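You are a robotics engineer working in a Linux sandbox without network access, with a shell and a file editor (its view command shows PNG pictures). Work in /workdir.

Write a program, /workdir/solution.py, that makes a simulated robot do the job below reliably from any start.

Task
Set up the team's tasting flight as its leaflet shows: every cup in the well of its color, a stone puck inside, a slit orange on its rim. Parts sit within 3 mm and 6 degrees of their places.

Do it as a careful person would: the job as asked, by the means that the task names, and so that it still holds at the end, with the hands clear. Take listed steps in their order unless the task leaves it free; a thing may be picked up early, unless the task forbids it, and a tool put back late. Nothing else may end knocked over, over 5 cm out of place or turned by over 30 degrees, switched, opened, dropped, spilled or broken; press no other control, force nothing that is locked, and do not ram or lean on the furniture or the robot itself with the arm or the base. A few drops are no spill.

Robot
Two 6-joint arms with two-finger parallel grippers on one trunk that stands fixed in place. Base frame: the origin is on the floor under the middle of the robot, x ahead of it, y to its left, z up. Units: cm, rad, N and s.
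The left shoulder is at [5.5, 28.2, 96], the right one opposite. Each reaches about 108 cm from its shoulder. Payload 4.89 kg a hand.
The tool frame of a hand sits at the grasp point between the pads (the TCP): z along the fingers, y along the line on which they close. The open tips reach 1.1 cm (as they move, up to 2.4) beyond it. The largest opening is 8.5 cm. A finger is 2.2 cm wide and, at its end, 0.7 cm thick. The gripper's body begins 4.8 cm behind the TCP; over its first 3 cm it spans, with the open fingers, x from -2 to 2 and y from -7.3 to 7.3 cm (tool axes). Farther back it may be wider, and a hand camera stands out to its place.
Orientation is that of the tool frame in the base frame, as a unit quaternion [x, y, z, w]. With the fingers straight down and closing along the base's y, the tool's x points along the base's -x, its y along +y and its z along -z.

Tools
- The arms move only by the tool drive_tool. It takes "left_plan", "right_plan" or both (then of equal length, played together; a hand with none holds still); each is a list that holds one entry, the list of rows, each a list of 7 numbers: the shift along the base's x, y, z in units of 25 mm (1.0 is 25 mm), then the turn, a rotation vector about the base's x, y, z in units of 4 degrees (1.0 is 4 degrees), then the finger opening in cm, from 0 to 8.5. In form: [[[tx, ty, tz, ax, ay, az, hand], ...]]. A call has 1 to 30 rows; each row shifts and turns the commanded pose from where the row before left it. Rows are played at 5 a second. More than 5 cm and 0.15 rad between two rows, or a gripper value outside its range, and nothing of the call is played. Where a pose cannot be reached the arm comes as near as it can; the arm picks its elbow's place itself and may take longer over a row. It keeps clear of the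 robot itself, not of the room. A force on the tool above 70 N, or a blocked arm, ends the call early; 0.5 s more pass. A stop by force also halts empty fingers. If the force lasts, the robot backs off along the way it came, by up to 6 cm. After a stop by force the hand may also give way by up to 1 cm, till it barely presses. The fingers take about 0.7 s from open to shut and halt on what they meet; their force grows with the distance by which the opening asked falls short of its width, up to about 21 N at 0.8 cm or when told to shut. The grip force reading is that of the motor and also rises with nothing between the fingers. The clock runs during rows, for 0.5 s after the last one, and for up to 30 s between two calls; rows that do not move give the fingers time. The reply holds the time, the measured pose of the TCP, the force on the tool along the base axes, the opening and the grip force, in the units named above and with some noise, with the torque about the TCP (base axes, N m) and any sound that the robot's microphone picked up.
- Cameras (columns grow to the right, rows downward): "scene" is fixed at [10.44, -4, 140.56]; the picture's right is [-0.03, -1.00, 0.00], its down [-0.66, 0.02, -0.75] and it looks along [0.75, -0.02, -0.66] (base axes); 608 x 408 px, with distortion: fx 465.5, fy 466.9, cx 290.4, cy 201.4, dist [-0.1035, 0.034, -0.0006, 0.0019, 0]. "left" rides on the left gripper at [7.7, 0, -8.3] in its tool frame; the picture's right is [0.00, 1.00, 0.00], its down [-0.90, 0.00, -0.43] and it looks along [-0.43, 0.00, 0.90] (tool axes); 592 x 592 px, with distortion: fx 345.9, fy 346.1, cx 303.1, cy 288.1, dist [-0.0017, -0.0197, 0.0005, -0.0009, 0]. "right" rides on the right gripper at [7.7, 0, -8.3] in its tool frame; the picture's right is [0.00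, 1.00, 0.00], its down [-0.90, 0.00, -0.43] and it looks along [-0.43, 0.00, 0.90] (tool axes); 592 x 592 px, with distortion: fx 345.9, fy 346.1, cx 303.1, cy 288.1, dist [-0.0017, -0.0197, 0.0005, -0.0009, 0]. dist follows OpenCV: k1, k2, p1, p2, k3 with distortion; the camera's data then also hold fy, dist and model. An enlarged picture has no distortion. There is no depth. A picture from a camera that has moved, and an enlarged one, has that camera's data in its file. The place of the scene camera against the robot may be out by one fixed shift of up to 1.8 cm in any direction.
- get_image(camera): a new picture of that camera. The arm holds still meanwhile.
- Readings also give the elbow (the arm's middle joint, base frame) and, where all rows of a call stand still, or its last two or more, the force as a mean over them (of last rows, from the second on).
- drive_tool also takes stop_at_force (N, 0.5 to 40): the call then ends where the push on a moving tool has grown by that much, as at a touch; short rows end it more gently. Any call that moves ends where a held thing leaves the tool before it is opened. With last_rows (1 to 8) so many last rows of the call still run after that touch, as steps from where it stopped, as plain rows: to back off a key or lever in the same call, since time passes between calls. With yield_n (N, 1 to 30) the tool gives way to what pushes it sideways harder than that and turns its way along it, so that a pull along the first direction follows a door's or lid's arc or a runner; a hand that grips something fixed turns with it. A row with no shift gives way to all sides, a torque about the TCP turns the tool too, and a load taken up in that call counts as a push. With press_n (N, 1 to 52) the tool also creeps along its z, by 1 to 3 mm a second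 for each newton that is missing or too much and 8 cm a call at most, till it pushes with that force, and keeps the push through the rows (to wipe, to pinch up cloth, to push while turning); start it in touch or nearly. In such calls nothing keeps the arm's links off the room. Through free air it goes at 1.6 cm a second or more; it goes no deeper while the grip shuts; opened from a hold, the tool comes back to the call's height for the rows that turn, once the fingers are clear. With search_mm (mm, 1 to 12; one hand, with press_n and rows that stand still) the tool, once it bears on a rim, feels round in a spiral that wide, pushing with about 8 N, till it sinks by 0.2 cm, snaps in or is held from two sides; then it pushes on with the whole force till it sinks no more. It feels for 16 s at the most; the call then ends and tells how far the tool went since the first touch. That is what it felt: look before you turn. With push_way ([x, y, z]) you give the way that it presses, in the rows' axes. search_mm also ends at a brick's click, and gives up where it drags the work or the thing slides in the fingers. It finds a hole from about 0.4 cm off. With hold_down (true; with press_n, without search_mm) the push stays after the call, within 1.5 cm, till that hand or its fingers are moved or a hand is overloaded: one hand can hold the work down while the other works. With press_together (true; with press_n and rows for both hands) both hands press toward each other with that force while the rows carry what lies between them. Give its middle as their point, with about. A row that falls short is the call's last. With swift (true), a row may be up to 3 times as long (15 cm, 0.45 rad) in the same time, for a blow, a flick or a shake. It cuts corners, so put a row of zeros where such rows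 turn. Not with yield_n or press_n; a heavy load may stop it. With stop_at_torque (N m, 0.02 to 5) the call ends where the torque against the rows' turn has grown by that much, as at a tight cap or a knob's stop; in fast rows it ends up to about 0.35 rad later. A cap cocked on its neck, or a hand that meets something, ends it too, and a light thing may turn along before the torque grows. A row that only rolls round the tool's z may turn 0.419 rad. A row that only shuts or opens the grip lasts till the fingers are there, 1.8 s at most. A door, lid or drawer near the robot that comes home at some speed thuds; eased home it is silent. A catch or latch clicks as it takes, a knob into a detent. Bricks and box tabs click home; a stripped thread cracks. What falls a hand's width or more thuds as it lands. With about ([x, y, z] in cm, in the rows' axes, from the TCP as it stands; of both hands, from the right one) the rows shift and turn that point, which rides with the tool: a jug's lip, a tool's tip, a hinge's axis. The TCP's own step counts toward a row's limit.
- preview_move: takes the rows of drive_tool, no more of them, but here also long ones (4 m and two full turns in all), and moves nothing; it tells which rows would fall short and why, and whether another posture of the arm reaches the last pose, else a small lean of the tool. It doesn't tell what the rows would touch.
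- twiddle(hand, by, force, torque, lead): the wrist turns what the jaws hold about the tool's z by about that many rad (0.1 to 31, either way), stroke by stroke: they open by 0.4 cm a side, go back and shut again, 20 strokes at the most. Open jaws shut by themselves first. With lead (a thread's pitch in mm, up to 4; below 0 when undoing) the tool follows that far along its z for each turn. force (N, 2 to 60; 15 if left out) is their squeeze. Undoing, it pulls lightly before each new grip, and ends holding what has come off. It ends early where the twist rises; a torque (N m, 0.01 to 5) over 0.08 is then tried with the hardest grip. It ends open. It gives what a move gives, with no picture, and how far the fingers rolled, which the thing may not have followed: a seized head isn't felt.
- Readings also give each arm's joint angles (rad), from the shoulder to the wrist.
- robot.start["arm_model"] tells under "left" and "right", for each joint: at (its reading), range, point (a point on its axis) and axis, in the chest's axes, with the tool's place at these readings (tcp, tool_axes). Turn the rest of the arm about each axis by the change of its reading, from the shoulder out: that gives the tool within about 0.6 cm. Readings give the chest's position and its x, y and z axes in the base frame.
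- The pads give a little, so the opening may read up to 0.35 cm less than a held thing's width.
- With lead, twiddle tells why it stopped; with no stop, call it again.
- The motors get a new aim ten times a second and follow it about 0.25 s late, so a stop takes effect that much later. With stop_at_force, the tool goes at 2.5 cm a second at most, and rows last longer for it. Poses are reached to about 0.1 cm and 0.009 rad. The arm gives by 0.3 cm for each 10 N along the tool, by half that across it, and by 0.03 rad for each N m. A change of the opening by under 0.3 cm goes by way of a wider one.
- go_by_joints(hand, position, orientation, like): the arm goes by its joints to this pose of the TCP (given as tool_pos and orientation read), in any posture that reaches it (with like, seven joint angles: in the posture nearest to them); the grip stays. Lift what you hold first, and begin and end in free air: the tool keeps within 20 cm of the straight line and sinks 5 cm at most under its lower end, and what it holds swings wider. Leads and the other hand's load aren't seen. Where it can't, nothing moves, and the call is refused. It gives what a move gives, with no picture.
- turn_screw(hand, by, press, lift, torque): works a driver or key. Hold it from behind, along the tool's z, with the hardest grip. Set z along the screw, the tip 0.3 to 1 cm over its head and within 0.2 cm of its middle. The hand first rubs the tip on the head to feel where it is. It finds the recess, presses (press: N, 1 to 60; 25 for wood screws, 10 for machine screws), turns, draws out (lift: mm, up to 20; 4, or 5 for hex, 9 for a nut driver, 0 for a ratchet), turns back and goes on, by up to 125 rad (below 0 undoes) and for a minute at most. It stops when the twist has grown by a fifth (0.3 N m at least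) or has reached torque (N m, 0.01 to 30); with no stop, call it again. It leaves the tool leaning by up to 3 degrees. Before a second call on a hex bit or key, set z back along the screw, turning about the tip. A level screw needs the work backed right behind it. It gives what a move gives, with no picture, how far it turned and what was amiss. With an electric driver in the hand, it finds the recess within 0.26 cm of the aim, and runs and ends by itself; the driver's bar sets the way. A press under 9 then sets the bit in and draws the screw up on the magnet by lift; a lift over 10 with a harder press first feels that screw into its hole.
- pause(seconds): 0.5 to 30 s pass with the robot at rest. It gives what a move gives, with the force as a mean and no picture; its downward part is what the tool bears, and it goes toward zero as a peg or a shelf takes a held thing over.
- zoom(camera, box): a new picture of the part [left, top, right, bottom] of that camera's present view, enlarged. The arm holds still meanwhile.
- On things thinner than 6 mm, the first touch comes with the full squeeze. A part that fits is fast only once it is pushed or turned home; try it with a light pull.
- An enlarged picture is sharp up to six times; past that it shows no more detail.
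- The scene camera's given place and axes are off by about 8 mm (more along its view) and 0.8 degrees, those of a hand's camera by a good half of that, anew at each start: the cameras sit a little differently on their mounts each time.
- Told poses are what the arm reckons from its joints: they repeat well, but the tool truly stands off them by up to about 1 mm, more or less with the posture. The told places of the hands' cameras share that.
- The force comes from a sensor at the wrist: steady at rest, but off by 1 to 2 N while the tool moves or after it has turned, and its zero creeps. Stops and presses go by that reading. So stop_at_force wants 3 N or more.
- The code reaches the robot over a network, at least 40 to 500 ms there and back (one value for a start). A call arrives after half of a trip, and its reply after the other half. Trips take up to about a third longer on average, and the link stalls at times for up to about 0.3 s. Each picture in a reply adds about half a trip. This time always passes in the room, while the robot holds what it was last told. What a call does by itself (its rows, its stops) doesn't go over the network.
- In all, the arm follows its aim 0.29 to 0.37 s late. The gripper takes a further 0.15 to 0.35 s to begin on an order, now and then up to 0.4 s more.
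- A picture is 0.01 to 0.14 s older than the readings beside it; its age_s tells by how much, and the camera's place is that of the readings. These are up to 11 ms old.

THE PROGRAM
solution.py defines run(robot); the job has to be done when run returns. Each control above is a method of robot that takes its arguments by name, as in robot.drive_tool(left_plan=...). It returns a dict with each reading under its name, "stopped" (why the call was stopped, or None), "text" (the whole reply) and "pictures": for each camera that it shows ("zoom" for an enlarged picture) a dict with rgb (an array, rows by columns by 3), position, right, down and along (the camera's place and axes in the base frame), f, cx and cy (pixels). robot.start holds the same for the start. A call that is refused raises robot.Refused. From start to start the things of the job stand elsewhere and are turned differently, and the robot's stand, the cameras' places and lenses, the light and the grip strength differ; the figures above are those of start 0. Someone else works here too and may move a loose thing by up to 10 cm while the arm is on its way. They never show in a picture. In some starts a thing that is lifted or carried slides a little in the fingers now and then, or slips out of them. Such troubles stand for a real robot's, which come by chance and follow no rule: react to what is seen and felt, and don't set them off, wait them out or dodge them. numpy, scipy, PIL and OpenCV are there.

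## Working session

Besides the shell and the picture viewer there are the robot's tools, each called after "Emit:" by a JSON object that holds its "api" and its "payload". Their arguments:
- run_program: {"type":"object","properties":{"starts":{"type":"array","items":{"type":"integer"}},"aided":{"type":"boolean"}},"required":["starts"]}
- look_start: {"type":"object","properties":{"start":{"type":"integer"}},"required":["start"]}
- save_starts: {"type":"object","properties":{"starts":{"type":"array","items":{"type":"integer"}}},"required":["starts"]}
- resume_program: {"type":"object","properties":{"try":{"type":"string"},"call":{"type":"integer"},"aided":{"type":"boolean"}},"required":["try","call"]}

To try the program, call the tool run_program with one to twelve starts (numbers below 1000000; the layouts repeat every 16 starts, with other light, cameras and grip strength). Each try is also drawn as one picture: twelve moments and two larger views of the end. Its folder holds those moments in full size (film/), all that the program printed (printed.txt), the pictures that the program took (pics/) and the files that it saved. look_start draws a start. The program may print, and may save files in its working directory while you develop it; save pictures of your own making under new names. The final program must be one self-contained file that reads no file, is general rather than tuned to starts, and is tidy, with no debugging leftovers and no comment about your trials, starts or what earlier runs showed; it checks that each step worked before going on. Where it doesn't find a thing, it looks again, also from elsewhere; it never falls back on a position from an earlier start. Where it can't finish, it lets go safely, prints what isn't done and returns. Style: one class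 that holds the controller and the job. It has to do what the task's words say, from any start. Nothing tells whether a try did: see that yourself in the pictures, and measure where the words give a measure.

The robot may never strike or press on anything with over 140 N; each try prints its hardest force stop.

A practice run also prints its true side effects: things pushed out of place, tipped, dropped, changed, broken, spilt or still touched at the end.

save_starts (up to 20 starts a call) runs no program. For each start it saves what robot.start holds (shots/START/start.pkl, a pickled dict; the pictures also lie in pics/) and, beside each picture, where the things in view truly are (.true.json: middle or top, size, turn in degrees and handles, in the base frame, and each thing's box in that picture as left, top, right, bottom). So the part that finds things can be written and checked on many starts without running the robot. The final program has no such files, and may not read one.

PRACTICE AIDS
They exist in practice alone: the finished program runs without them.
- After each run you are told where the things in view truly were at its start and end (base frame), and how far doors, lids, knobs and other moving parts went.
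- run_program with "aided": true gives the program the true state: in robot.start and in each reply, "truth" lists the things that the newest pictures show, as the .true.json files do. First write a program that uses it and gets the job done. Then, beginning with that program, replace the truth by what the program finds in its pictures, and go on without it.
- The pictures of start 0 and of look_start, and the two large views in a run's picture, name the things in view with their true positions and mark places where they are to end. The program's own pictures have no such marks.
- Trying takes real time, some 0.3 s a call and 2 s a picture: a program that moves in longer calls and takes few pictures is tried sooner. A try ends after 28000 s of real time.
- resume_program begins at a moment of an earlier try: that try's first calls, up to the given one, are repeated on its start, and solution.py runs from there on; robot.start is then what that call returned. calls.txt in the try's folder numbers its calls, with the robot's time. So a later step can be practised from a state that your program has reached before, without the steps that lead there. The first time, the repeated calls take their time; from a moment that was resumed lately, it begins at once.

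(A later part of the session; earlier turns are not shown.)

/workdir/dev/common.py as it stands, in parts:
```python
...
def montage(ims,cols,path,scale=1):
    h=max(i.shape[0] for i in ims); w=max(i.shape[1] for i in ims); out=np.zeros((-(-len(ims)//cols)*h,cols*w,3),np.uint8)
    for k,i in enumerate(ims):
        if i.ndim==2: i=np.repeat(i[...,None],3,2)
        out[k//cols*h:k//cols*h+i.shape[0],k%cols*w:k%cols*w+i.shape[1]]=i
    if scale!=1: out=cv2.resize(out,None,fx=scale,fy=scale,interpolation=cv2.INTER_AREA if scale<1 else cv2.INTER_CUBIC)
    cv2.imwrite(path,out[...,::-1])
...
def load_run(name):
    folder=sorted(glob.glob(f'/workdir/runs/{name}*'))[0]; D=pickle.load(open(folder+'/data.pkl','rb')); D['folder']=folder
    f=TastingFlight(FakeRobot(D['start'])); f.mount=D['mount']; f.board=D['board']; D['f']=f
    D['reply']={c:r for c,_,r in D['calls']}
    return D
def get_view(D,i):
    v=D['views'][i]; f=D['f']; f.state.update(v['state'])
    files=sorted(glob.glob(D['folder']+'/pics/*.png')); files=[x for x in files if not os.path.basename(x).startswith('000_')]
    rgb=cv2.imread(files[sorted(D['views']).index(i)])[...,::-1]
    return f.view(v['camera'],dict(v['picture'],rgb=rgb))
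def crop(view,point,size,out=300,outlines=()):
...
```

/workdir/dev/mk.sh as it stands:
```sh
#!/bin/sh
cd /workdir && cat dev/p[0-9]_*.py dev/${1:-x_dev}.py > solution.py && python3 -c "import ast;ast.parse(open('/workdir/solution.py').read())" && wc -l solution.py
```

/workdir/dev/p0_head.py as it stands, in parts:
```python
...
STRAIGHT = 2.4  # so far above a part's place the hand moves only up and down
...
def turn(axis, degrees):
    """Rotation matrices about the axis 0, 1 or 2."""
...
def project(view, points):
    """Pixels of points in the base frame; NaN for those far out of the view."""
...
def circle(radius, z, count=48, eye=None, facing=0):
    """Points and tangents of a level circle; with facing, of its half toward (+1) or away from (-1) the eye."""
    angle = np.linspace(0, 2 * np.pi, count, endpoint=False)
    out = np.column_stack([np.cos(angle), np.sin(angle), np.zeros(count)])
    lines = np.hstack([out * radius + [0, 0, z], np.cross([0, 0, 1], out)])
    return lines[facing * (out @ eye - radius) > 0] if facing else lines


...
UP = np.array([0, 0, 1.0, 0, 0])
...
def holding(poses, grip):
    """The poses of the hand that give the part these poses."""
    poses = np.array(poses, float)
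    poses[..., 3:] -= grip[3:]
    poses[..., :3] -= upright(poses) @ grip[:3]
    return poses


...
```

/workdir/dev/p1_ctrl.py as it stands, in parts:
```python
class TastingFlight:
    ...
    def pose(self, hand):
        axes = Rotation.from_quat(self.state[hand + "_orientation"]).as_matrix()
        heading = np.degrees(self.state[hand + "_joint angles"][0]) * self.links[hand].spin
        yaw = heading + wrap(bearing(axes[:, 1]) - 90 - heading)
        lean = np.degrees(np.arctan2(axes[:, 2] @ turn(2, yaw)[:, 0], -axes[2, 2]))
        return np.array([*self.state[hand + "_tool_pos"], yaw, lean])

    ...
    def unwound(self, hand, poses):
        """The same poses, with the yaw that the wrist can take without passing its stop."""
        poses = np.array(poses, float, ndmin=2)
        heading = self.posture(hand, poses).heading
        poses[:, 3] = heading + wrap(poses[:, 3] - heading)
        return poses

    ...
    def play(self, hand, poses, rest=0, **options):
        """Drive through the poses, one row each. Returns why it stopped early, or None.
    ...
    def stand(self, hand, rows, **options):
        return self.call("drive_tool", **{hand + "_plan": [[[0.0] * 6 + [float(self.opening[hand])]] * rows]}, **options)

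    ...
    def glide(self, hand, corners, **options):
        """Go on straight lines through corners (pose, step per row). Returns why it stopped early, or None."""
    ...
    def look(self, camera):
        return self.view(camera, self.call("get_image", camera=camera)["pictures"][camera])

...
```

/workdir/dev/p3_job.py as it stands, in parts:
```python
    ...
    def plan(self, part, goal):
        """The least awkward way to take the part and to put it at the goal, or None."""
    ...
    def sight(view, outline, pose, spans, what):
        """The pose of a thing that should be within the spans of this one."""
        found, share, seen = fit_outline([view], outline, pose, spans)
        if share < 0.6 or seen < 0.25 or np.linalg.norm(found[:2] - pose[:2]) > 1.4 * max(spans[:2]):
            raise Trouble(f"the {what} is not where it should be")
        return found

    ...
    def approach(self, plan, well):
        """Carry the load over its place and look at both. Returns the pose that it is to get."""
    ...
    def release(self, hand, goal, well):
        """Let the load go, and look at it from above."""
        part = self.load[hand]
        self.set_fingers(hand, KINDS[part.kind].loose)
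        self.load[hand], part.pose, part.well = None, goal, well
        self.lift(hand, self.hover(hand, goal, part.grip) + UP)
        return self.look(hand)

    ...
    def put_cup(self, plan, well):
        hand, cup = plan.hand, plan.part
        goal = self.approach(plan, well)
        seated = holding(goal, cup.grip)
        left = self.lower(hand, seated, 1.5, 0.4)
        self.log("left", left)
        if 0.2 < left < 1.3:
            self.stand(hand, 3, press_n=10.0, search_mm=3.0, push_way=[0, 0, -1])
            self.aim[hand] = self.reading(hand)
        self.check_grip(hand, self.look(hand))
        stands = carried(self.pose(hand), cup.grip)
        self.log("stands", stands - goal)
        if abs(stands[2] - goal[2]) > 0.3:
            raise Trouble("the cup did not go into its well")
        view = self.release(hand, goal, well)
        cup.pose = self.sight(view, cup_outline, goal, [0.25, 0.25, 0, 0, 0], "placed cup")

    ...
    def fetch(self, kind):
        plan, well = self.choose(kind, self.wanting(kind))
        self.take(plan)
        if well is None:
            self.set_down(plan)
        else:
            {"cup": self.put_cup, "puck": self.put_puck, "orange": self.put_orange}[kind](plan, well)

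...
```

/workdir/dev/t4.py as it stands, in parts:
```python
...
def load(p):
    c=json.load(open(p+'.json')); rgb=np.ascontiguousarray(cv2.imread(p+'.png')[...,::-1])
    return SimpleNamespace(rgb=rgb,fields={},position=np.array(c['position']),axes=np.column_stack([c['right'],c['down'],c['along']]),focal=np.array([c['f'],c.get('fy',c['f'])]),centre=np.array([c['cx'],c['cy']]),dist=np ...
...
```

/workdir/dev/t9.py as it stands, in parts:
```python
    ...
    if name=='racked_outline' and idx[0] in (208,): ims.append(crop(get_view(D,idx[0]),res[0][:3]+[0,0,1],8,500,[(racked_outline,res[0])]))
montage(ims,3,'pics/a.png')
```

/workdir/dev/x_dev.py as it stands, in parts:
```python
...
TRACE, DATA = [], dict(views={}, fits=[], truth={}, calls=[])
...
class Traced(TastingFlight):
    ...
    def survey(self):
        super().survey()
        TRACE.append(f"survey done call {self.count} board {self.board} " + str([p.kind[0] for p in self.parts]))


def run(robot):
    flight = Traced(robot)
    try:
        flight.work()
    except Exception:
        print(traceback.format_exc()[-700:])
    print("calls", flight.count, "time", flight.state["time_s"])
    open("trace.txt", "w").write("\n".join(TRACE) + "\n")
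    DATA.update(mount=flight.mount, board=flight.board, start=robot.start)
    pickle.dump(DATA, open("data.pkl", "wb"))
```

View /workdir/start0/pics/000_scene.png

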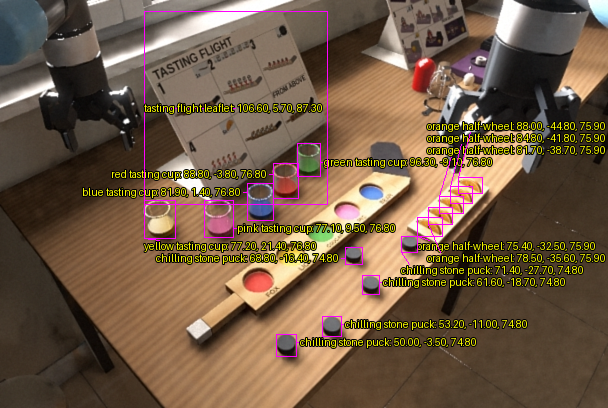

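```bash
cd /workdir; cat > dev/x_seat.py <<'EOF'
EOF
cat dev/x_dev.py | sed -e '/^def run(robot)/,$d' > dev/x_base.py
cat > dev/x_seat_body.py <<'EOF'

class Seat(Traced):
    def truth(self, name):
        return [(np.array(t["centre"]), t.get("yaw"), t.get("tilt")) for t in self.state.get("truth") or [] if name in t["name"]]

    def put_cup(self, plan, well):
        hand, cup = plan.hand, plan.part
        goal = self.approach(plan, well)
        seated = holding(goal, cup.grip)
        self.glide(hand, [(seated + UP * STRAIGHT, 0.5), (seated + UP * 1.1, 0.3)])
        self.look(hand)
        TRACE.append(f"  truth cup {self.truth(cup.color)} board {self.truth('board')}")
        self.stand(hand, 4)
        zero = np.array(self.state[hand + "_force"])
        for level in np.arange(1.0, -0.35, -0.1):
            self.play(hand, self.unwound(hand, seated + UP * level), rest=4)
            force = np.array(self.state[hand + "_force"]) - zero
            TRACE.append(f"  level {level:.2f} at {self.pose(hand)[:3] - seated[:3]} F {force} T {np.array(self.state[hand + '_ft_torque'])}")
            if force[2] > 14:
                break
        self.look(hand)
        TRACE.append(f"  truth cup {self.truth(cup.color)} board {self.truth('board')}")
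        view = self.release(hand, goal, well)
        TRACE.append(f"  truth cup {self.truth(cup.color)} board {self.truth('board')}")
        cup.pose = self.sight(view, cup_outline, goal, [0.5, 0.5, 0, 0, 0], "placed cup")


def run(robot):
    flight = Seat(robot)
    try:
        flight.survey()
        for _ in range(3):
            flight.fetch("cup")
    except Exception:
        print(traceback.format_exc()[-300:])
    open("trace.txt", "w").write("\n".join(TRACE) + "\n")
    DATA.update(mount=flight.mount, board=flight.board, start=robot.start)
    pickle.dump(DATA, open("data.pkl", "wb"))
EOF
cat dev/x_base.py dev/x_seat_body.py > dev/x_seat.py; dev/mk.sh x_seat; python3 - <<'EOF'
import json,glob
d=json.load(open(sorted(glob.glob('/workdir/shots/0/pics/*scene.true.json'))[0]))
print([ (t['name']) for t in (d if isinstance(d,list) else d.get('things',d))])
EOF
```

```text
1288 solution.py
['red tasting cup', 'chilling stone puck', 'orange half-wheel', 'yellow tasting cup', 'chilling stone puck', 'orange half-wheel', 'green tasting cup', 'chilling stone puck', 'orange half-wheel', 'pink tasting cup', 'chilling stone puck', 'orange half-wheel', 'blue tasting cup', 'chilling stone puck', 'orange half-wheel', 'tasting flight leaflet']
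```

Emit:
{"api": "run_program", "payload": {"starts": [0,22,7], "aided": true}}

```text
start 0: the program ran to its end; ended at 207 s after 110 calls; force stops 0; side effects: none; picture: runs/013_start0/film.png
truly, at the start (base frame, cm): red tasting cup middle [88.8, -3.8, 76.8], turned -42.0 degrees; chilling stone puck middle [50.0, -3.5, 74.8], turned 171.0 degrees; orange half-wheel middle [75.4, -32.5, 75.9], turned 46.0 degrees; yellow tasting cup middle [77.2, 21.4, 76.8], turned 43.0 degrees; chilling stone puck middle [53.2, -11.0, 74.8], turned 16.0 degrees; orange half-wheel middle [78.5, -35.6, 75.9], turned 46.0 degrees; green tasting cup middle [96.3, -9.1, 76.8], turned -104.0 degrees; chilling stone puck middle [71.4, -27.7, 74.8], turned 117.0 degrees; orange half-wheel middle [81.7, -38.7, 75.9], turned 46.0 degrees; pink tasting cup middle [77.1, 9.5, 76.8], turned 103.0 degrees; chilling stone puck middle [61.6, -18.7, 74.8], turned -47.0 degrees; orange half-wheel middle [84.8, -41.8, 75.9], turned 46.0 degrees; blue tasting cup middle [81.9, 1.4, 76.8], turned -39.0 degrees; chilling stone puck middle [68.8, -16.4, 74.8], turned -161.0 degrees; orange half-wheel middle [88.0, -44.8, 75.9], turned 46.0 degrees; tasting flight leaflet middle [106.6, 5.7, 87.3], turned -40.0 degrees
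truly, at the end (base frame, cm): red tasting cup middle [62.3, 1.2, 78.0], turned -31.0 degrees; chilling stone puck middle [50.0, -3.5, 74.8], turned 171.0 degrees; orange half-wheel middle [75.4, -32.5, 75.9], turned 46.0 degrees; yellow tasting cup middle [68.4, -4.6, 77.7], turned 24.0 degrees; chilling stone puck middle [53.2, -11.0, 74.8], turned 16.0 degrees; orange half-wheel middle [78.5, -35.6, 75.9], turned 46.0 degrees; green tasting cup middle [74.4, -10.5, 77.7], turned -105.0 degrees; chilling stone puck middle [71.4, -27.7, 74.8], turned 117.0 degrees; orange half-wheel middle [81.7, -38.7, 75.9], turned 46.0 degrees; pink tasting cup middle [77.1, 9.5, 76.8], turned 103.0 degrees; chilling stone puck middle [61.6, -18.7, 74.8], turned -47.0 degrees; orange half-wheel middle [84.8, -41.8, 75.9], turned 46.0 degrees; blue tasting cup middle [81.9, 1.4, 76.8], turned -39.0 degrees; chilling stone puck middle [68.8, -16.4, 74.8], turned -161.0 degrees; orange half-wheel middle [88.0, -44.8, 75.9], turned 46.0 degrees; hockey stick serving board middle [77.8, -9.7, 74.9], turned -45.0 degrees

start 22: the program ran to its end; ended at 223 s after 112 calls; force stops 0; side effects: none; picture: runs/013_start22/film.png
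truly, at the start (base frame, cm): red tasting cup middle [85.0, -6.5, 76.8], turned -23.0 degrees; chilling stone puck middle [53.8, -13.5, 74.8], turned -162.0 degrees; orange half-wheel middle [75.1, -33.3, 75.9], turned 45.0 degrees; yellow tasting cup middle [39.6, 8.8, 76.8], turned 6.0 degrees; chilling stone puck middle [47.0, -3.0, 74.8], turned 178.0 degrees; orange half-wheel middle [78.2, -36.5, 75.9], turned 45.0 degrees; green tasting cup middle [92.7, -12.9, 76.8], turned -32.0 degrees; chilling stone puck middle [71.4, 9.6, 74.8], turned 60.0 degrees; orange half-wheel middle [81.3, -39.6, 75.9], turned 45.0 degrees; pink tasting cup middle [80.1, 3.3, 76.8], turned -78.0 degrees; chilling stone puck middle [72.0, -40.5, 74.8], turned 177.0 degrees; orange half-wheel middle [84.4, -42.7, 75.9], turned 45.0 degrees; blue tasting cup middle [66.9, -27.1, 76.8], turned -47.0 degrees; chilling stone puck middle [51.9, -7.6, 74.8], turned -130.0 degrees; orange half-wheel middle [87.5, -45.9, 75.9], turned 45.0 degrees; hockey stick serving board middle [74.2, -13.2, 74.9], turned -45.0 degrees
truly, at the end (base frame, cm): red tasting cup middle [85.0, -6.5, 76.8], turned -23.0 degrees; chilling stone puck middle [53.8, -13.5, 74.8], turned -162.0 degrees; orange half-wheel middle [75.1, -33.3, 75.9], turned 45.0 degrees; yellow tasting cup middle [64.9, -8.1, 77.7], turned 6.0 degrees; chilling stone puck middle [47.0, -3.0, 74.8], turned 178.0 degrees; orange half-wheel middle [78.2, -36.5, 75.9], turned 45.0 degrees; green tasting cup middle [70.8, -14.1, 77.7], turned -33.0 degrees; chilling stone puck middle [71.4, 9.6, 74.8], turned 60.0 degrees; orange half-wheel middle [81.3, -39.6, 75.9], turned 45.0 degrees; pink tasting cup middle [80.1, 3.3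, 76.8], turned -78.0 degrees; chilling stone puck middle [72.0, -40.5, 74.8], turned 177.0 degrees; orange half-wheel middle [84.4, -42.7, 75.9], turned 45.0 degrees; blue tasting cup middle [82.6, -26.0, 77.7], turned -46.0 degrees; chilling stone puck middle [51.9, -7.6, 74.8], turned -130.0 degrees; orange half-wheel middle [87.5, -45.9, 75.9], turned 45.0 degrees; hockey stick serving board middle [74.2, -13.2, 74.9], turned -45.0 degrees

start 7: the program ran to its end; ended at 138 s after 59 calls; force stops 0; side effects: none; picture: runs/013_start7/film.png
truly, at the start (base frame, cm): red tasting cup middle [90.5, -2.5, 76.8], turned 128.0 degrees; chilling stone puck middle [52.9, 20.6, 74.8], turned 19.0 degrees; orange half-wheel middle [80.2, -31.5, 75.9], turned 44.0 degrees; yellow tasting cup middle [50.7, -0.6, 76.8], turned -22.0 degrees; chilling stone puck middle [50.1, 15.6, 74.8], turned -146.0 degrees; orange half-wheel middle [83.3, -34.6, 75.9], turned 44.0 degrees; green tasting cup middle [97.2, -5.9, 76.8], turned 48.0 degrees; chilling stone puck middle [64.9, -14.0, 74.8], turned -76.0 degrees; orange half-wheel middle [86.3, -37.8, 75.9], turned 44.0 degrees; pink tasting cup middle [76.0, 9.4, 76.8], turned -59.0 degrees; chilling stone puck middle [45.5, 5.9, 74.8], turned -6.0 degrees; orange half-wheel middle [89.4, -41.0, 75.9], turned 44.0 degrees; blue tasting cup middle [84.5, 5.0, 76.8], turned 19.0 degrees; chilling stone puck middle [69.5, -19.0, 74.8], turned -171.0 degrees; orange half-wheel middle [92.4, -44.1, 75.9], turned 44.0 degrees; hockey stick serving board middle [77.7, -9.7, 74.9], turned -45.0 degrees
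truly, at the end (base frame, cm): red tasting cup middle [62.5, 1.3, 77.7], turned 129.0 degrees; chilling stone puck middle [52.9, 20.6, 74.8], turned 19.0 degrees; orange half-wheel middle [80.2, -31.5, 75.9], turned 44.0 degrees; yellow tasting cup middle [50.7, -0.6, 76.8], turned -22.0 degrees; chilling stone puck middle [50.1, 15.6, 74.8], turned -146.0 degrees; orange half-wheel middle [83.3, -34.6, 75.9], turned 44.0 degrees; green tasting cup middle [92.8, 1.0, 76.8], turned 47.0 degrees; chilling stone puck middle [64.9, -14.0, 74.8], turned -76.0 degrees; orange half-wheel middle [86.3, -37.8, 75.9], turned 44.0 degrees; pink tasting cup middle [76.0, 9.4, 76.8], turned -59.0 degrees; chilling stone puck middle [45.5, 5.9, 74.8], turned -6.0 degrees; blue tasting cup middle [84.5, 5.0, 76.8], turned 19.0 degrees; chilling stone puck middle [69.5, -19.0, 74.8], turned -171.0 degrees; orange half-wheel middle [92.4, -44.1, 75.9], turned 44.0 degrees; tasting flight leaflet middle [101.5, 13.4, 87.3], turned -39.0 degrees; hockey stick serving board middle [77.7, -9.7, 74.9], turned -45.0 degrees
"orange"), 0], part.kind)
                ~~~~~~~~~~^^^^^^^^^^^^^^^^^^^^^^^^^^^^^^^^^^^^^^^^^^^^^^^^^^^^^^^^^^^^^^^^^^^^^^^^^^^^^^^^^^^^^^^^^^^^
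  File "solution.py", line 1002, in sight
    raise Trouble(f"the {what} is not where it should be")
<run_path>.Trouble: the cup is not where it should be
```

```bash
cd /workdir; grep -v "fingers\|fit .* cup" runs/013_start0/trace.txt | cut -c1-150; grep -v "fingers\|fit .* cup" runs/013_start22/trace.txt | cut -c1-150 | head -42
```

```text
survey done call 24 board [ 74.32 -10.53 -45.15] ['c', 'c', 'c', 'c', 'c', 'p', 'p', 'p', 'p', 'p', 'o', 'o', 'o', 'o', 'o']
take cup call 24 t46 right lean 20 cost 0.8 [96.28 -9.2  74.   10.    0.  ] -> [ 74.32 -10.53  74.9   10.     0.  ]
  fit 33 well [ 74.34 -10.45  74.     0.     0.  ] d[0.01 0.09 0.   0.   0.  ] 0.80/1.00
  truth cup [(array([ 74.5, -10.5,  78.8]), -104.0, 0)] board [(array([77.7, -9.7, 74.9]), -45.0, 0)]
  level 1.00 at [-0.01 -0.03  0.99] F [ 0.2 -0.5 -0.4] T [0.09 0.11 0.05]
  level 0.90 at [ 0.01 -0.01  0.88] F [-1.  -0.3 -0.7] T [ 0.07 -0.05  0.04]
  level 0.80 at [ 0.01 -0.02  0.78] F [-0.5 -0.7 -0.8] T [0.12 0.01 0.04]
  level 0.70 at [ 0.01 -0.02  0.76] F [-0.8 -0.3 -0.6] T [ 0.06 -0.01  0.03]
  level 0.60 at [ 0.02 -0.03  0.63] F [-1.1 -0.2 -0.5] T [ 0.03 -0.04  0.01]
  level 0.50 at [-0.02 -0.06  0.58] F [-1.  -2.1  1.7] T [0.05 0.09 0.04]
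  level 0.40 at [-0.02 -0.05  0.59] F [-2.4 -4.5  4.2] T [-0.04 -0.05 -0.01]
  level 0.30 at [-0.02 -0.07  0.56] F [-6. -6. 10.] T [0.05 0.   0.03]
  level 0.20 at [-0.06 -0.13  0.44] F [-8.2 -9.  14.8] T [0.05 0.03 0.06]
  truth cup [(array([ 74.3, -10.6,  78.2]), -105.0, 2)] board [(array([77.7, -9.7, 74.9]), -45.0, 0)]
  truth cup [(array([ 74.3, -10.6,  77.7]), -105.0, 0)] board [(array([77.7, -9.7, 74.9]), -45.0, 0)]
take cup call 50 t96 right lean 10 cost 0.5 [88.79 -3.8  74.   10.    0.  ] -> [62.47  1.38 74.9  20.    0.  ]
  fit 59 well [62.53  1.35 74.    0.    0.  ] d[ 0.06 -0.03  0.    0.    0.  ] 0.88/1.00
  truth cup [(array([62.6,  1.4, 78.8]), -31.0, 0)] board [(array([77.7, -9.7, 74.9]), -45.0, 0)]
  level 1.00 at [0.01 0.03 1.02] F [-0.7 -0.2  0. ] T [-0.04 -0.14 -0.01]
  level 0.90 at [0.01 0.03 0.9 ] F [-0.3  0.3  0. ] T [-0.12 -0.05 -0.02]
  level 0.80 at [ 0.01 -0.    0.85] F [-0.1  0.3  0.8] T [-0.13 -0.05 -0.02]
  level 0.70 at [ 0.01 -0.02  0.72] F [-0.1  0.3  0.8] T [-0.13 -0.05 -0.03]
  level 0.60 at [-0.01 -0.01  0.67] F [-0.9 -0.5  1.8] T [-0.04 -0.05 -0.01]
  level 0.50 at [-0.03 -0.02  0.64] F [-1.2 -0.6  2.6] T [-0.07 -0.11 -0.01]
  level 0.40 at [-0.04 -0.05  0.6 ] F [-4.4 -1.   5.5] T [-0.13 -0.02 -0.02]
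  level 0.30 at [-0.13 -0.04  0.5 ] F [-8.2 -4.6 10.4] T [-0.16 -0.04 -0.05]
  level 0.20 at [-0.1  -0.04  0.2 ] F [-7.5 -4.2 10.2] T [-0.14  0.12 -0.01]
  level 0.10 at [-0.09 -0.04  0.2 ] F [-9.1 -4.8 12.7] T [-0.14  0.08 -0.02]
  level 0.00 at [-0.1  -0.02  0.2 ] F [-10.6  -5.5  14.4] T [-0.15 -0.01 -0.05]
  truth cup [(array([62.3,  1.3, 78. ]), -31.0, 8)] board [(array([77.8, -9.7, 74.9]), -45.0, 0)]
  truth cup [(array([62.3,  1.2, 78. ]), -31.0, 8)] board [(array([77.8, -9.7, 74.9]), -45.0, 0)]
take cup call 78 t146 left lean -0 cost 0.0 [ 77.29  21.43  74.   330.     0.  ] -> [ 68.4   -4.58  74.9  310.     0.  ]
  fit 88 well [68.42 -4.58 74.    0.    0.  ] d[ 0.02 -0.01  0.    0.    0.  ] 0.88/1.00
  truth cup [(array([68.4, -4.5, 78.8]), 24.0, 0)] board [(array([77.8, -9.7, 74.9]), -45.0, 0)]
  level 1.00 at [-0.05  0.03  0.98] F [ 0.5 -0.8  0.1] T [-0.08  0.    0.01]
  level 0.90 at [-0.03  0.03  0.82] F [-0.8 -0.6  0.1] T [-0.1  -0.17  0.01]
  level 0.80 at [-0.03  0.03  0.82] F [-0.7 -0.8 -0.1] T [-0.07 -0.15  0.  ]
  level 0.70 at [-0.02  0.03  0.74] F [-0.7  0.2 -0.1] T [-0.22 -0.15  0.02]
  level 0.60 at [-0.02  0.03  0.63] F [ 0.3 -0.2  0. ] T [-0.15 -0.02  0.  ]
  level 0.50 at [-0.07  0.    0.55] F [-0.6 -0.2  0.4] T [-0.2  -0.11 -0.01]
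  level 0.40 at [-0.02 -0.03  0.39] F [-0.2 -0.6  0.3] T [-0.12 -0.06  0.01]
  level 0.30 at [-0.04  0.    0.29] F [-0.6 -2.9  1.1] T [-0.22 -0.02  0.01]
  level 0.20 at [-0.02 -0.02  0.16] F [-0.6 -0.7  0.6] T [-0.14 -0.13  0.  ]
  level 0.10 at [-0.05 -0.03  0.06] F [-0.3 -0.7  0.9] T [-0.11 -0.11 -0.01]
  level 0.00 at [-0.05 -0.03  0.06] F [ 0.6 -0.5  0.9] T [-0.13  0.02  0.  ]
  level -0.10 at [ 0.02  0.   -0.  ] F [-0.7 -2.6  3.2] T [-0.25 -0.15 -0.04]
  level -0.20 at [ 0.01  0.   -0.  ] F [-1.3 -3.   5. ] T [-0.16 -0.09 -0.02]
  level -0.30 at [ 0.01  0.   -0.01] F [-2.4 -2.1 11.1] T [-0.11  0.    0.01]
  truth cup [(array([68.4, -4.6, 77.7]), 24.0, 0)] board [(array([77.8, -9.7, 74.9]), -45.0, 0)]
  truth cup [(array([68.4, -4.6, 77.7]), 24.0, 0)] board [(array([77.8, -9.7, 74.9]), -45.0, 0)]
survey done call 24 board [ 70.88 -14.1  -45.16] ['c', 'c', 'c', 'c', 'c', 'p', 'p', 'p', 'p', 'p', 'o', 'o', 'o', 'o', 'o']
take cup call 24 t48 right lean 10 cost 0.6 [ 92.8  -12.86  74.    10.     0.  ] -> [ 70.88 -14.1   74.9   10.     0.  ]
  fit 33 well [ 70.92 -14.11  74.     0.     0.  ] d[ 0.04 -0.01  0.    0.    0.  ] 0.82/1.00
  truth cup [(array([ 70.9, -14.1,  78.8]), -32.0, 0)] board [(array([ 74.2, -13.2,  74.9]), -45.0, 0)]
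  level 1.00 at [0.05 0.04 1.02] F [-0.1  0.1 -0.3] T [-0.01 -0.04  0.  ]
  level 0.90 at [0.08 0.06 0.91] F [ 0.2  0.3 -0.6] T [-0.01  0.03 -0.02]
  level 0.80 at [-0.03 -0.01  0.87] F [ 0.1  0.  -0.5] T [0.02 0.01 0.01]
  level 0.70 at [-0.05 -0.01  0.73] F [ 0.   0.2 -0.6] T [-0.01  0.    0.01]
  level 0.60 at [-0.05 -0.01  0.62] F [ 0.2  0.1 -0.9] T [0.01 0.   0.02]
  level 0.50 at [-0.07 -0.02  0.5 ] F [-0.2 -0.1 -0.4] T [0.   0.02 0.02]
  level 0.40 at [-0.03 -0.04  0.42] F [-2.9 -0.1  0.3] T [0.   0.09 0.02]
  level 0.30 at [-0.01  0.01  0.35] F [-2.2 -2.3  0.5] T [-0.01  0.07  0.  ]
  level 0.20 at [-0.04  0.    0.23] F [-0.4 -0.6 -0.4] T [ 0.03 -0.01  0.  ]
  level 0.10 at [-0.   -0.04  0.12] F [-2.8 -0.3  0.2] T [-0.01  0.08  0.01]
  level 0.00 at [-0.04 -0.01  0.05] F [-1.8 -2.1  0.3] T [-0.04  0.04  0.  ]
  level -0.10 at [-0.03 -0.03  0.01] F [-3.1 -0.3  1.6] T [-0.02  0.11  0.02]
  level -0.20 at [-0.03 -0.02  0.01] F [-4.9 -2.3  4.5] T [-0.05  0.14  0.  ]
  level -0.30 at [-0.03 -0.02  0.01] F [-6.6 -3.2 10.7] T [-0.07  0.19  0.02]
  truth cup [(array([ 70.8, -14.1,  77.7]), -32.0, 0)] board [(array([ 74.2, -13.2,  74.9]), -45.0, 0)]
  truth cup [(array([ 70.8, -14.1,  77.7]), -32.0, 0)] board [(array([ 74.2, -13.2,  74.9]), -45.0, 0)]
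take cup call 55 t111 right lean -0 cost 0.0 [ 66.91 -27.11  74.     0.     0.  ] -> [ 82.72 -26.01  74.9    0.     0.  ]
  fit 64 well [ 82.81 -25.89  74.     0.     0.  ] d[0.08 0.12 0.   0.   0.  ] 0.83/1.00
  truth cup [(array([ 82.8, -25.9,  78.8]), -47.0, 0)] board [(array([ 74.2, -13.2,  74.9]), -45.0, 0)]
  level 1.00 at [ 0.03 -0.02  0.98] F [ 0.  -0.4  0.1] T [0.   0.   0.01]
  level 0.90 at [ 0.05 -0.02  0.86] F [-0.2  0.  -0.1] T [-0.05 -0.01 -0.01]
  level 0.80 at [ 0.05 -0.02  0.86] F [-0.2  0.   0. ] T [-0.04 -0.02 -0.03]
  level 0.70 at [ 0.01 -0.03  0.75] F [-0.6 -0.1  0.3] T [-0.05 -0.04 -0.02]
  level 0.60 at [ 0.   -0.04  0.73] F [-2.  -2.4  3. ] T [-0.1   0.   -0.01]
  level 0.50 at [ 0.   -0.04  0.71] F [-2.4 -3.   4.7] T [-0.06  0.05 -0.03]
  level 0.40 at [-0.01 -0.07  0.65] F [-4.6 -3.9 10.1] T [-0.05  0.   -0.02]
  level 0.30 at [-0.05 -0.1   0.6 ] F [-7.6 -5.6 16.3] T [-0.09 -0.01 -0.04]
  truth cup [(array([ 82.7, -26. ,  78.3]), -47.0, 0)] board [(array([ 74.2, -13.2,  74.9]), -45.0, 0)]
  truth cup [(array([ 82.4, -26. ,  78. ]), -46.0, 7)] board [(array([ 74.2, -13.2,  74.9]), -45.0, 0)]
take cup call 80 t158 left lean -0 cost 0.0 [ 39.6    8.76  74.   330.     0.  ] -> [ 64.95  -8.15  74.9  330.     0.  ]
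  fit 90 well [64.82 -8.08 74.    0.    0.  ] d[-0.13  0.06  0.    0.    0.  ] 0.83/1.00
  truth cup [(array([64.9, -8.1, 78.8]), 6.0, 0)] board [(array([ 74.2, -13.2,  74.9]), -45.0, 0)]
  level 1.00 at [ 0.01 -0.02  0.99] F [ 0.  -0.6  0.2] T [ 0.04 -0.09  0.03]
  level 0.90 at [ 0.01 -0.03  0.87] F [ 0.8 -0.1  0.2] T [-0.02  0.01  0.02]
  level 0.80 at [ 0.01 -0.05  0.76] F [ 0.7 -0.1 -0.2] T [-0.03 -0.03  0.01]
  level 0.70 at [ 0.01 -0.05  0.76] F [ 0.8 -0.1 -0.2] T [-0.03 -0.01  0.  ]
  level 0.60 at [ 0.02 -0.03  0.63] F [0.4 0.2 0.3] T [-0.06 -0.06  0.02]
  level 0.50 at [ 0.02 -0.05  0.54] F [ 0.6 -0.3  1.4] T [-0.09  0.04  0.02]
```

```bash
cd /workdir; cat > dev/t12.py <<'EOF'
from common import *
ims=[]
for name in ('013_start0','013_start22'):
    D=load_run(name)
    fits=D['fits']
    for k,(vi,nm,pose,spans,res) in enumerate(fits):
        if nm=='well_outline':
            v=get_view(D,vi[0]); ims.append(crop(v,res[0]+[0,0,1.2,0,0],8,400,[(well_outline,res[0])]))
montage(ims,3,'pics/a.png')
EOF
cd dev && python3 t12.py && mv pics/a.png /workdir/pics/a.png 2>/dev/null; cd /workdir; sed -i "s#'pics/a.png'#'/workdir/pics/a.png'#" dev/t12.py; cd dev; python3 t12.py
```

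```text
(no output)
```

View /workdir/pics/a.png

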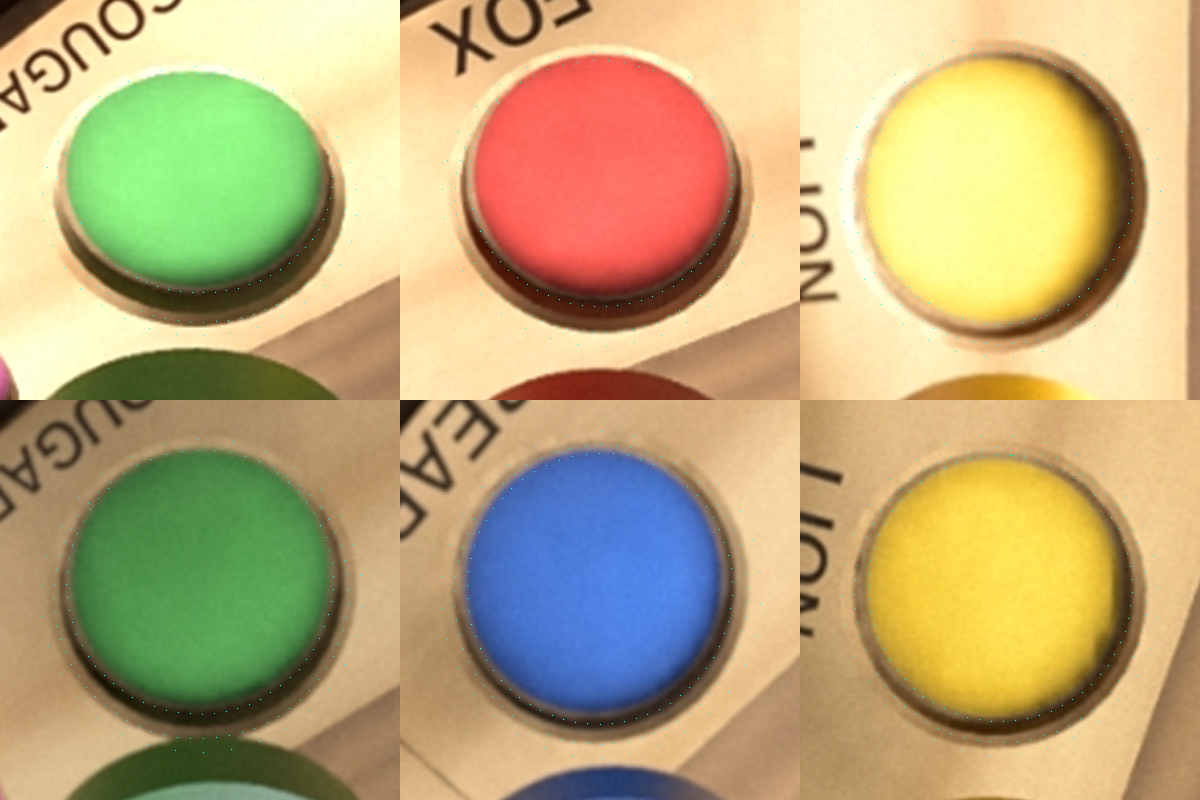

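```bash
cd /workdir; cat > dev/x_seat_body.py <<'EOF'

class Seat(Traced):
    def put_cup(self, plan, well):
        hand, cup = plan.hand, plan.part
        goal = self.approach(plan, well)
        seated = holding(goal, cup.grip)
        axes = turn(2, self.board[2])
        def at(x, y, z):
            return seated + [*(axes @ [x, y, z]), 0, 0]
        def go(x, y, z, show=True):
            self.play(hand, self.unwound(hand, at(x, y, z)), rest=3)
            force = (np.array(self.state[hand + "_force"]) - zero) @ axes
            if show:
                TRACE.append(f"  ask {np.array([x, y, z])} at {(self.pose(hand)[:3] - seated[:3]) @ axes} F {force}")
            return force
        self.glide(hand, [(at(0, -0.1, STRAIGHT), 0.5), (at(0, -0.1, 1.0), 0.3)])
        self.stand(hand, 4)
        zero = np.array(self.state[hand + "_force"])
        force = go(0, -0.1, 0.4)
        if force[2] < 3:
            go(0, -0.1, 0.25)
            for dx, dy in ((1, 0), (-1, 0), (0, 1), (0, -1)):
                for r in (0.08, 0.16, 0.24, 0.32):
                    force = go(dx * r, -0.1 + dy * r, 0.25, False)
                    if np.hypot(*force[:2]) > 2.2:
                        break
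                TRACE.append(f"  side {dx},{dy} r {r} at {(self.pose(hand)[:3] - seated[:3]) @ axes} F {force}")
                go(0, -0.1, 0.25, False)
            go(0, -0.1, 0)
        view = self.release(hand, goal, well)
        cup.pose = self.sight(view, cup_outline, goal, [0.5, 0.5, 0, 0, 0], "placed cup")
        TRACE.append(f"  seated {(cup.pose[:3] - goal[:3]) @ axes}")


def run(robot):
    flight = Seat(robot)
    try:
        flight.survey()
        for _ in range(5):
            flight.fetch("cup")
    except Exception:
        print(traceback.format_exc()[-100:])
    open("trace.txt", "w").write("\n".join(TRACE) + "\n")
    DATA.update(mount=flight.mount, board=flight.board, start=robot.start)
    pickle.dump(DATA, open("data.pkl", "wb"))
EOF
cat dev/x_base.py dev/x_seat_body.py > dev/x_seat.py; dev/mk.sh x_seat
```

```text
1295 solution.py
```

Emit:
{"api": "run_program", "payload": {"starts": [0,22], "aided": true}}

```text
start 0: the program ran to its end; ended at 283 s after 147 calls; force stops 0; side effects: none; picture: runs/014_start0/film.png
truly, at the start (base frame, cm): red tasting cup middle [88.8, -3.8, 76.8], turned -42.0 degrees; chilling stone puck middle [50.0, -3.5, 74.8], turned 171.0 degrees; orange half-wheel middle [75.4, -32.5, 75.9], turned 46.0 degrees; yellow tasting cup middle [77.2, 21.4, 76.8], turned 43.0 degrees; chilling stone puck middle [53.2, -11.0, 74.8], turned 16.0 degrees; orange half-wheel middle [78.5, -35.6, 75.9], turned 46.0 degrees; green tasting cup middle [96.3, -9.1, 76.8], turned -104.0 degrees; chilling stone puck middle [71.4, -27.7, 74.8], turned 117.0 degrees; orange half-wheel middle [81.7, -38.7, 75.9], turned 46.0 degrees; pink tasting cup middle [77.1, 9.5, 76.8], turned 103.0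 degrees; chilling stone puck middle [61.6, -18.7, 74.8], turned -47.0 degrees; orange half-wheel middle [84.8, -41.8, 75.9], turned 46.0 degrees; blue tasting cup middle [81.9, 1.4, 76.8], turned -39.0 degrees; chilling stone puck middle [68.8, -16.4, 74.8], turned -161.0 degrees; orange half-wheel middle [88.0, -44.8, 75.9], turned 46.0 degrees; tasting flight leaflet middle [106.6, 5.7, 87.3], turned -40.0 degrees
truly, at the end (base frame, cm): red tasting cup middle [62.4, 1.2, 77.7], turned -31.0 degrees; chilling stone puck middle [50.0, -3.5, 74.8], turned 171.0 degrees; orange half-wheel middle [75.4, -32.5, 75.9], turned 46.0 degrees; yellow tasting cup middle [68.3, -4.7, 77.7], turned 23.0 degrees; chilling stone puck middle [53.2, -11.0, 74.8], turned 16.0 degrees; orange half-wheel middle [78.5, -35.6, 75.9], turned 46.0 degrees; green tasting cup middle [74.3, -10.6, 77.7], turned -102.0 degrees; chilling stone puck middle [71.4, -27.7, 74.8], turned 117.0 degrees; orange half-wheel middle [81.7, -38.7, 75.9], turned 46.0 degrees; pink tasting cup middle [80.2, -16.6, 77.7], turned 83.0 degrees; chilling stone puck middle [61.6, -18.7, 74.8], turned -47.0 degrees; orange half-wheel middle [84.8, -41.8, 75.9], turned 46.0 degrees; blue tasting cup middle [86.2, -22.6, 77.7], turned -49.0 degrees; chilling stone puck middle [68.8, -16.4, 74.8], turned -161.0 degrees; orange half-wheel middle [88.0, -44.8, 75.9], turned 46.0 degrees; hockey stick serving board middle [77.7, -9.7, 74.9], turned -45.0 degrees

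start 22: the program ran to its end; ended at 174 s after 87 calls; force stops 0; side effects: none; picture: runs/014_start22/film.png
truly, at the start (base frame, cm): red tasting cup middle [85.0, -6.5, 76.8], turned -23.0 degrees; chilling stone puck middle [53.8, -13.5, 74.8], turned -162.0 degrees; orange half-wheel middle [75.1, -33.3, 75.9], turned 45.0 degrees; yellow tasting cup middle [39.6, 8.8, 76.8], turned 6.0 degrees; chilling stone puck middle [47.0, -3.0, 74.8], turned 178.0 degrees; orange half-wheel middle [78.2, -36.5, 75.9], turned 45.0 degrees; green tasting cup middle [92.7, -12.9, 76.8], turned -32.0 degrees; chilling stone puck middle [71.4, 9.6, 74.8], turned 60.0 degrees; orange half-wheel middle [81.3, -39.6, 75.9], turned 45.0 degrees; pink tasting cup middle [80.1, 3.3, 76.8], turned -78.0 degrees; chilling stone puck middle [72.0, -40.5, 74.8], turned 177.0 degrees; orange half-wheel middle [84.4, -42.7, 75.9], turned 45.0 degrees; blue tasting cup middle [66.9, -27.1, 76.8], turned -47.0 degrees; chilling stone puck middle [51.9, -7.6, 74.8], turned -130.0 degrees; orange half-wheel middle [87.5, -45.9, 75.9], turned 45.0 degrees; hockey stick serving board middle [74.2, -13.2, 74.9], turned -45.0 degrees
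truly, at the end (base frame, cm): red tasting cup middle [85.0, -6.5, 76.8], turned -23.0 degrees; chilling stone puck middle [53.8, -13.5, 74.8], turned -162.0 degrees; orange half-wheel middle [75.1, -33.3, 75.9], turned 45.0 degrees; yellow tasting cup middle [42.8, 4.7, 76.8], turned 6.0 degrees; chilling stone puck middle [47.0, -3.0, 74.8], turned 178.0 degrees; orange half-wheel middle [78.2, -36.5, 75.9], turned 45.0 degrees; green tasting cup middle [70.8, -14.2, 77.7], turned -32.0 degrees; chilling stone puck middle [71.4, 9.6, 74.8], turned 60.0 degrees; orange half-wheel middle [81.3, -39.6, 75.9], turned 45.0 degrees; pink tasting cup middle [80.1, 3.3, 76.8], turned -78.0 degrees; chilling stone puck middle [72.0, -40.5, 74.8], turned 177.0 degrees; orange half-wheel middle [84.4, -42.7, 75.9], turned 45.0 degrees; blue tasting cup middle [82.7, -26.0, 77.7], turned -47.0 degrees; chilling stone puck middle [51.9, -7.6, 74.8], turned -130.0 degrees; orange half-wheel middle [87.5, -45.9, 75.9], turned 45.0 degrees; hockey stick serving board middle [74.2, -13.2, 74.9], turned -45.0 degrees
uble(f"the {what} is not where it should be")
<run_path>.Trouble: the cup is not where it should be
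```

```bash
cd /workdir; grep -h "take\|ask\|side\|seated" runs/014_start0/trace.txt runs/014_start22/trace.txt | cut -c1-110
```

```text
take cup call 24 t46 right lean 20 cost 0.8 [96.31 -9.22 74.   10.    0.  ] -> [ 74.34 -10.52  74.9   10.     
  ask [ 0.  -0.1  0.4] at [ 0.09 -0.09  0.58] F [ 0.86 -2.54  5.6 ]
  seated [ 0.11 -0.15  0.  ]
take cup call 40 t80 right lean 10 cost 0.5 [88.83 -3.77 74.   10.    0.  ] -> [62.52  1.42 74.9  20.    0.  ]
  ask [ 0.  -0.1  0.4] at [-0.   -0.09  0.58] F [-1.05 -2.62  4.3 ]
  seated [-0.2  -0.19  0.  ]
take cup call 56 t111 left lean -0 cost 0.0 [ 77.32  21.45  74.   330.     0.  ] -> [ 68.43  -4.55  74.9  310.
  ask [ 0.  -0.1  0.4] at [-0.04 -0.11  0.49] F [-0.21 -0.64  0.3 ]
  ask [ 0.   -0.1   0.25] at [-0.03 -0.11  0.31] F [-0.35 -0.78  0.3 ]
  side 1,0 r 0.24 at [ 0.14 -0.09  0.25] F [-4.66 -1.15  0.3 ]
  side -1,0 r 0.16 at [-0.09 -0.12  0.34] F [ 2.83 -1.12 -0.4 ]
  side 0,1 r 0.08 at [-0.01 -0.02  0.26] F [ 0.51 -2.47  0.2 ]
  side 0,-1 r 0.24 at [-0.02 -0.27  0.22] F [-0.51  2.33  0.1 ]
  ask [ 0.  -0.1  0. ] at [ 0.   -0.11  0.02] F [ 0.14 -0.14  0.6 ]
  seated [-0.05 -0.11  0.  ]
take cup call 88 t173 right lean -0 cost 0.1 [ 81.92   1.38  74.   310.     0.  ] -> [ 86.16 -22.46  74.9  300
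  ask [ 0.  -0.1  0.4] at [-0.01 -0.12  0.39] F [-0.28  0.14  0.4 ]
  ask [ 0.   -0.1   0.25] at [-0.01 -0.13  0.27] F [-0.07  0.35  0.1 ]
  side 1,0 r 0.08 at [ 0.   -0.11  0.26] F [-1.97 -1.42  0.6 ]
  side -1,0 r 0.24 at [-0.17 -0.1   0.25] F [ 1.14 -1.97  0.7 ]
  side 0,1 r 0.08 at [-0.04 -0.05  0.24] F [-2.47 -1.07 -0.6 ]
  side 0,-1 r 0.08 at [-0.02 -0.15  0.24] F [-2.27  0.7  -0.1 ]
  ask [ 0.  -0.1  0. ] at [-0.01 -0.16  0.03] F [-0.64 -0.22 -0.4 ]
  seated [-0.02 -0.1   0.  ]
take cup call 117 t229 right lean -0 cost 0.2 [ 77.16   9.47  74.   310.     0.  ] -> [ 80.25 -16.49  74.9  29
  ask [ 0.  -0.1  0.4] at [ 0.   -0.09  0.36] F [-0.14  0.28 -0.2 ]
  ask [ 0.   -0.1   0.25] at [ 0.01 -0.1   0.23] F [ 1.06 -0.21  0.4 ]
  side 1,0 r 0.08 at [ 0.02 -0.08  0.22] F [-1.12 -2.13  1.1 ]
  side -1,0 r 0.24 at [-0.17 -0.09  0.27] F [ 2.2 -1.9  0.2]
  side 0,1 r 0.08 at [-0.   -0.06  0.2 ] F [-0.69 -2.55 -0.2 ]
  side 0,-1 r 0.24 at [-0.05 -0.24  0.22] F [-2.91  1.75 -0.1 ]
  ask [ 0.  -0.1  0. ] at [-0.03 -0.1   0.04] F [0.14 0.14 0.2 ]
  seated [ 0.08 -0.04  0.  ]
take cup call 24 t48 right lean 10 cost 0.6 [ 92.8  -12.91  74.    10.     0.  ] -> [ 70.88 -14.11  74.9   10.
  ask [ 0.  -0.1  0.4] at [-0.   -0.06  0.39] F [-0.14  0.28 -0.2 ]
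  ask [ 0.   -0.1   0.25] at [ 0.01 -0.08  0.28] F [-0.28  0.42 -0.1 ]
  side 1,0 r 0.16 at [ 0.06 -0.1   0.26] F [-2.69 -0.01 -0.1 ]
  side -1,0 r 0.24 at [-0.17 -0.11  0.3 ] F [ 2.61  1.63 -0.2 ]
  side 0,1 r 0.16 at [-0.05  0.01  0.26] F [-0.77 -2.76  0.1 ]
  side 0,-1 r 0.16 at [ 0.   -0.2   0.23] F [-1.7   2.54 -0.4 ]
  ask [ 0.  -0.1  0. ] at [ 0.03 -0.08 -0.02] F [-0.28 -0.14  0.8 ]
  seated [-0.02 -0.08  0.  ]
take cup call 55 t111 right lean -0 cost 0.0 [ 66.89 -27.15  74.     0.     0.  ] -> [ 82.74 -26.01  74.9    0
  ask [ 0.  -0.1  0.4] at [ 0.01 -0.13  0.34] F [ 0.28 -0.28  0.2 ]
  ask [ 0.   -0.1   0.25] at [ 0.01 -0.13  0.25] F [0.14 0.28 0.2 ]
  side 1,0 r 0.08 at [ 0.05 -0.12  0.23] F [-1.76 -1.49  0.6 ]
  side -1,0 r 0.08 at [-0.07 -0.11  0.19] F [ 1.21 -2.05  0.1 ]
  side 0,1 r 0.16 at [0.01 0.02 0.28] F [ 0.15 -2.97  0.7 ]
  side 0,-1 r 0.24 at [-0.02 -0.24  0.25] F [-0.57  2.83  0.5 ]
  ask [ 0.  -0.1  0. ] at [ 0.02 -0.12  0.02] F [-0.35  0.07 -0.2 ]
  seated [ 0.02 -0.09  0.  ]
take cup call 84 t165 left lean -0 cost 0.0 [ 39.67   8.81  74.   330.     0.  ] -> [ 64.96  -8.15  74.9  330.
```

```bash
cd /workdir; cat > dev/t12.py <<'EOF'
from common import *
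ims=[]
for name in ('014_start0','014_start22'):
    D=load_run(name); f=D['f']
    for k,(vi,nm,pose,spans,res) in enumerate(D['fits']):
        if nm=='well_outline' and len(ims)<6:
            v=get_view(D,vi[0])
            g=np.arange(-3.6,3.6,0.018)
            P=np.stack(np.broadcast_arrays(g,-g[:,None],1.8),-1)@turn(2,f.board[2]).T+res[0][:3]
            im=cv2.remap(v.rgb,project(v,P).astype(np.float32),None,cv2.INTER_CUBIC)
            for r in (2.75,3.0):
                for a in np.arange(0,360,15):
                    cv2.circle(im,(int(round(200+r/0.018*np.cos(np.radians(a)))),int(round(200+r/0.018*np.sin(np.radians(a))))),1,(0,0,255),-1)
            ims.append(im); print((v.position-res[0][:3])@turn(2,f.board[2]))
montage(ims,3,'/workdir/pics/a.png')
EOF
cd dev && python3 t12.py
```

```text
[-5.7  -7.92 16.29]
[-3.18 -6.4  18.11]
[-3.59  0.14 20.58]
[-4.27  1.26 19.68]
[-3.93  2.02 19.55]
[-3.18 -5.27 18.51]
```

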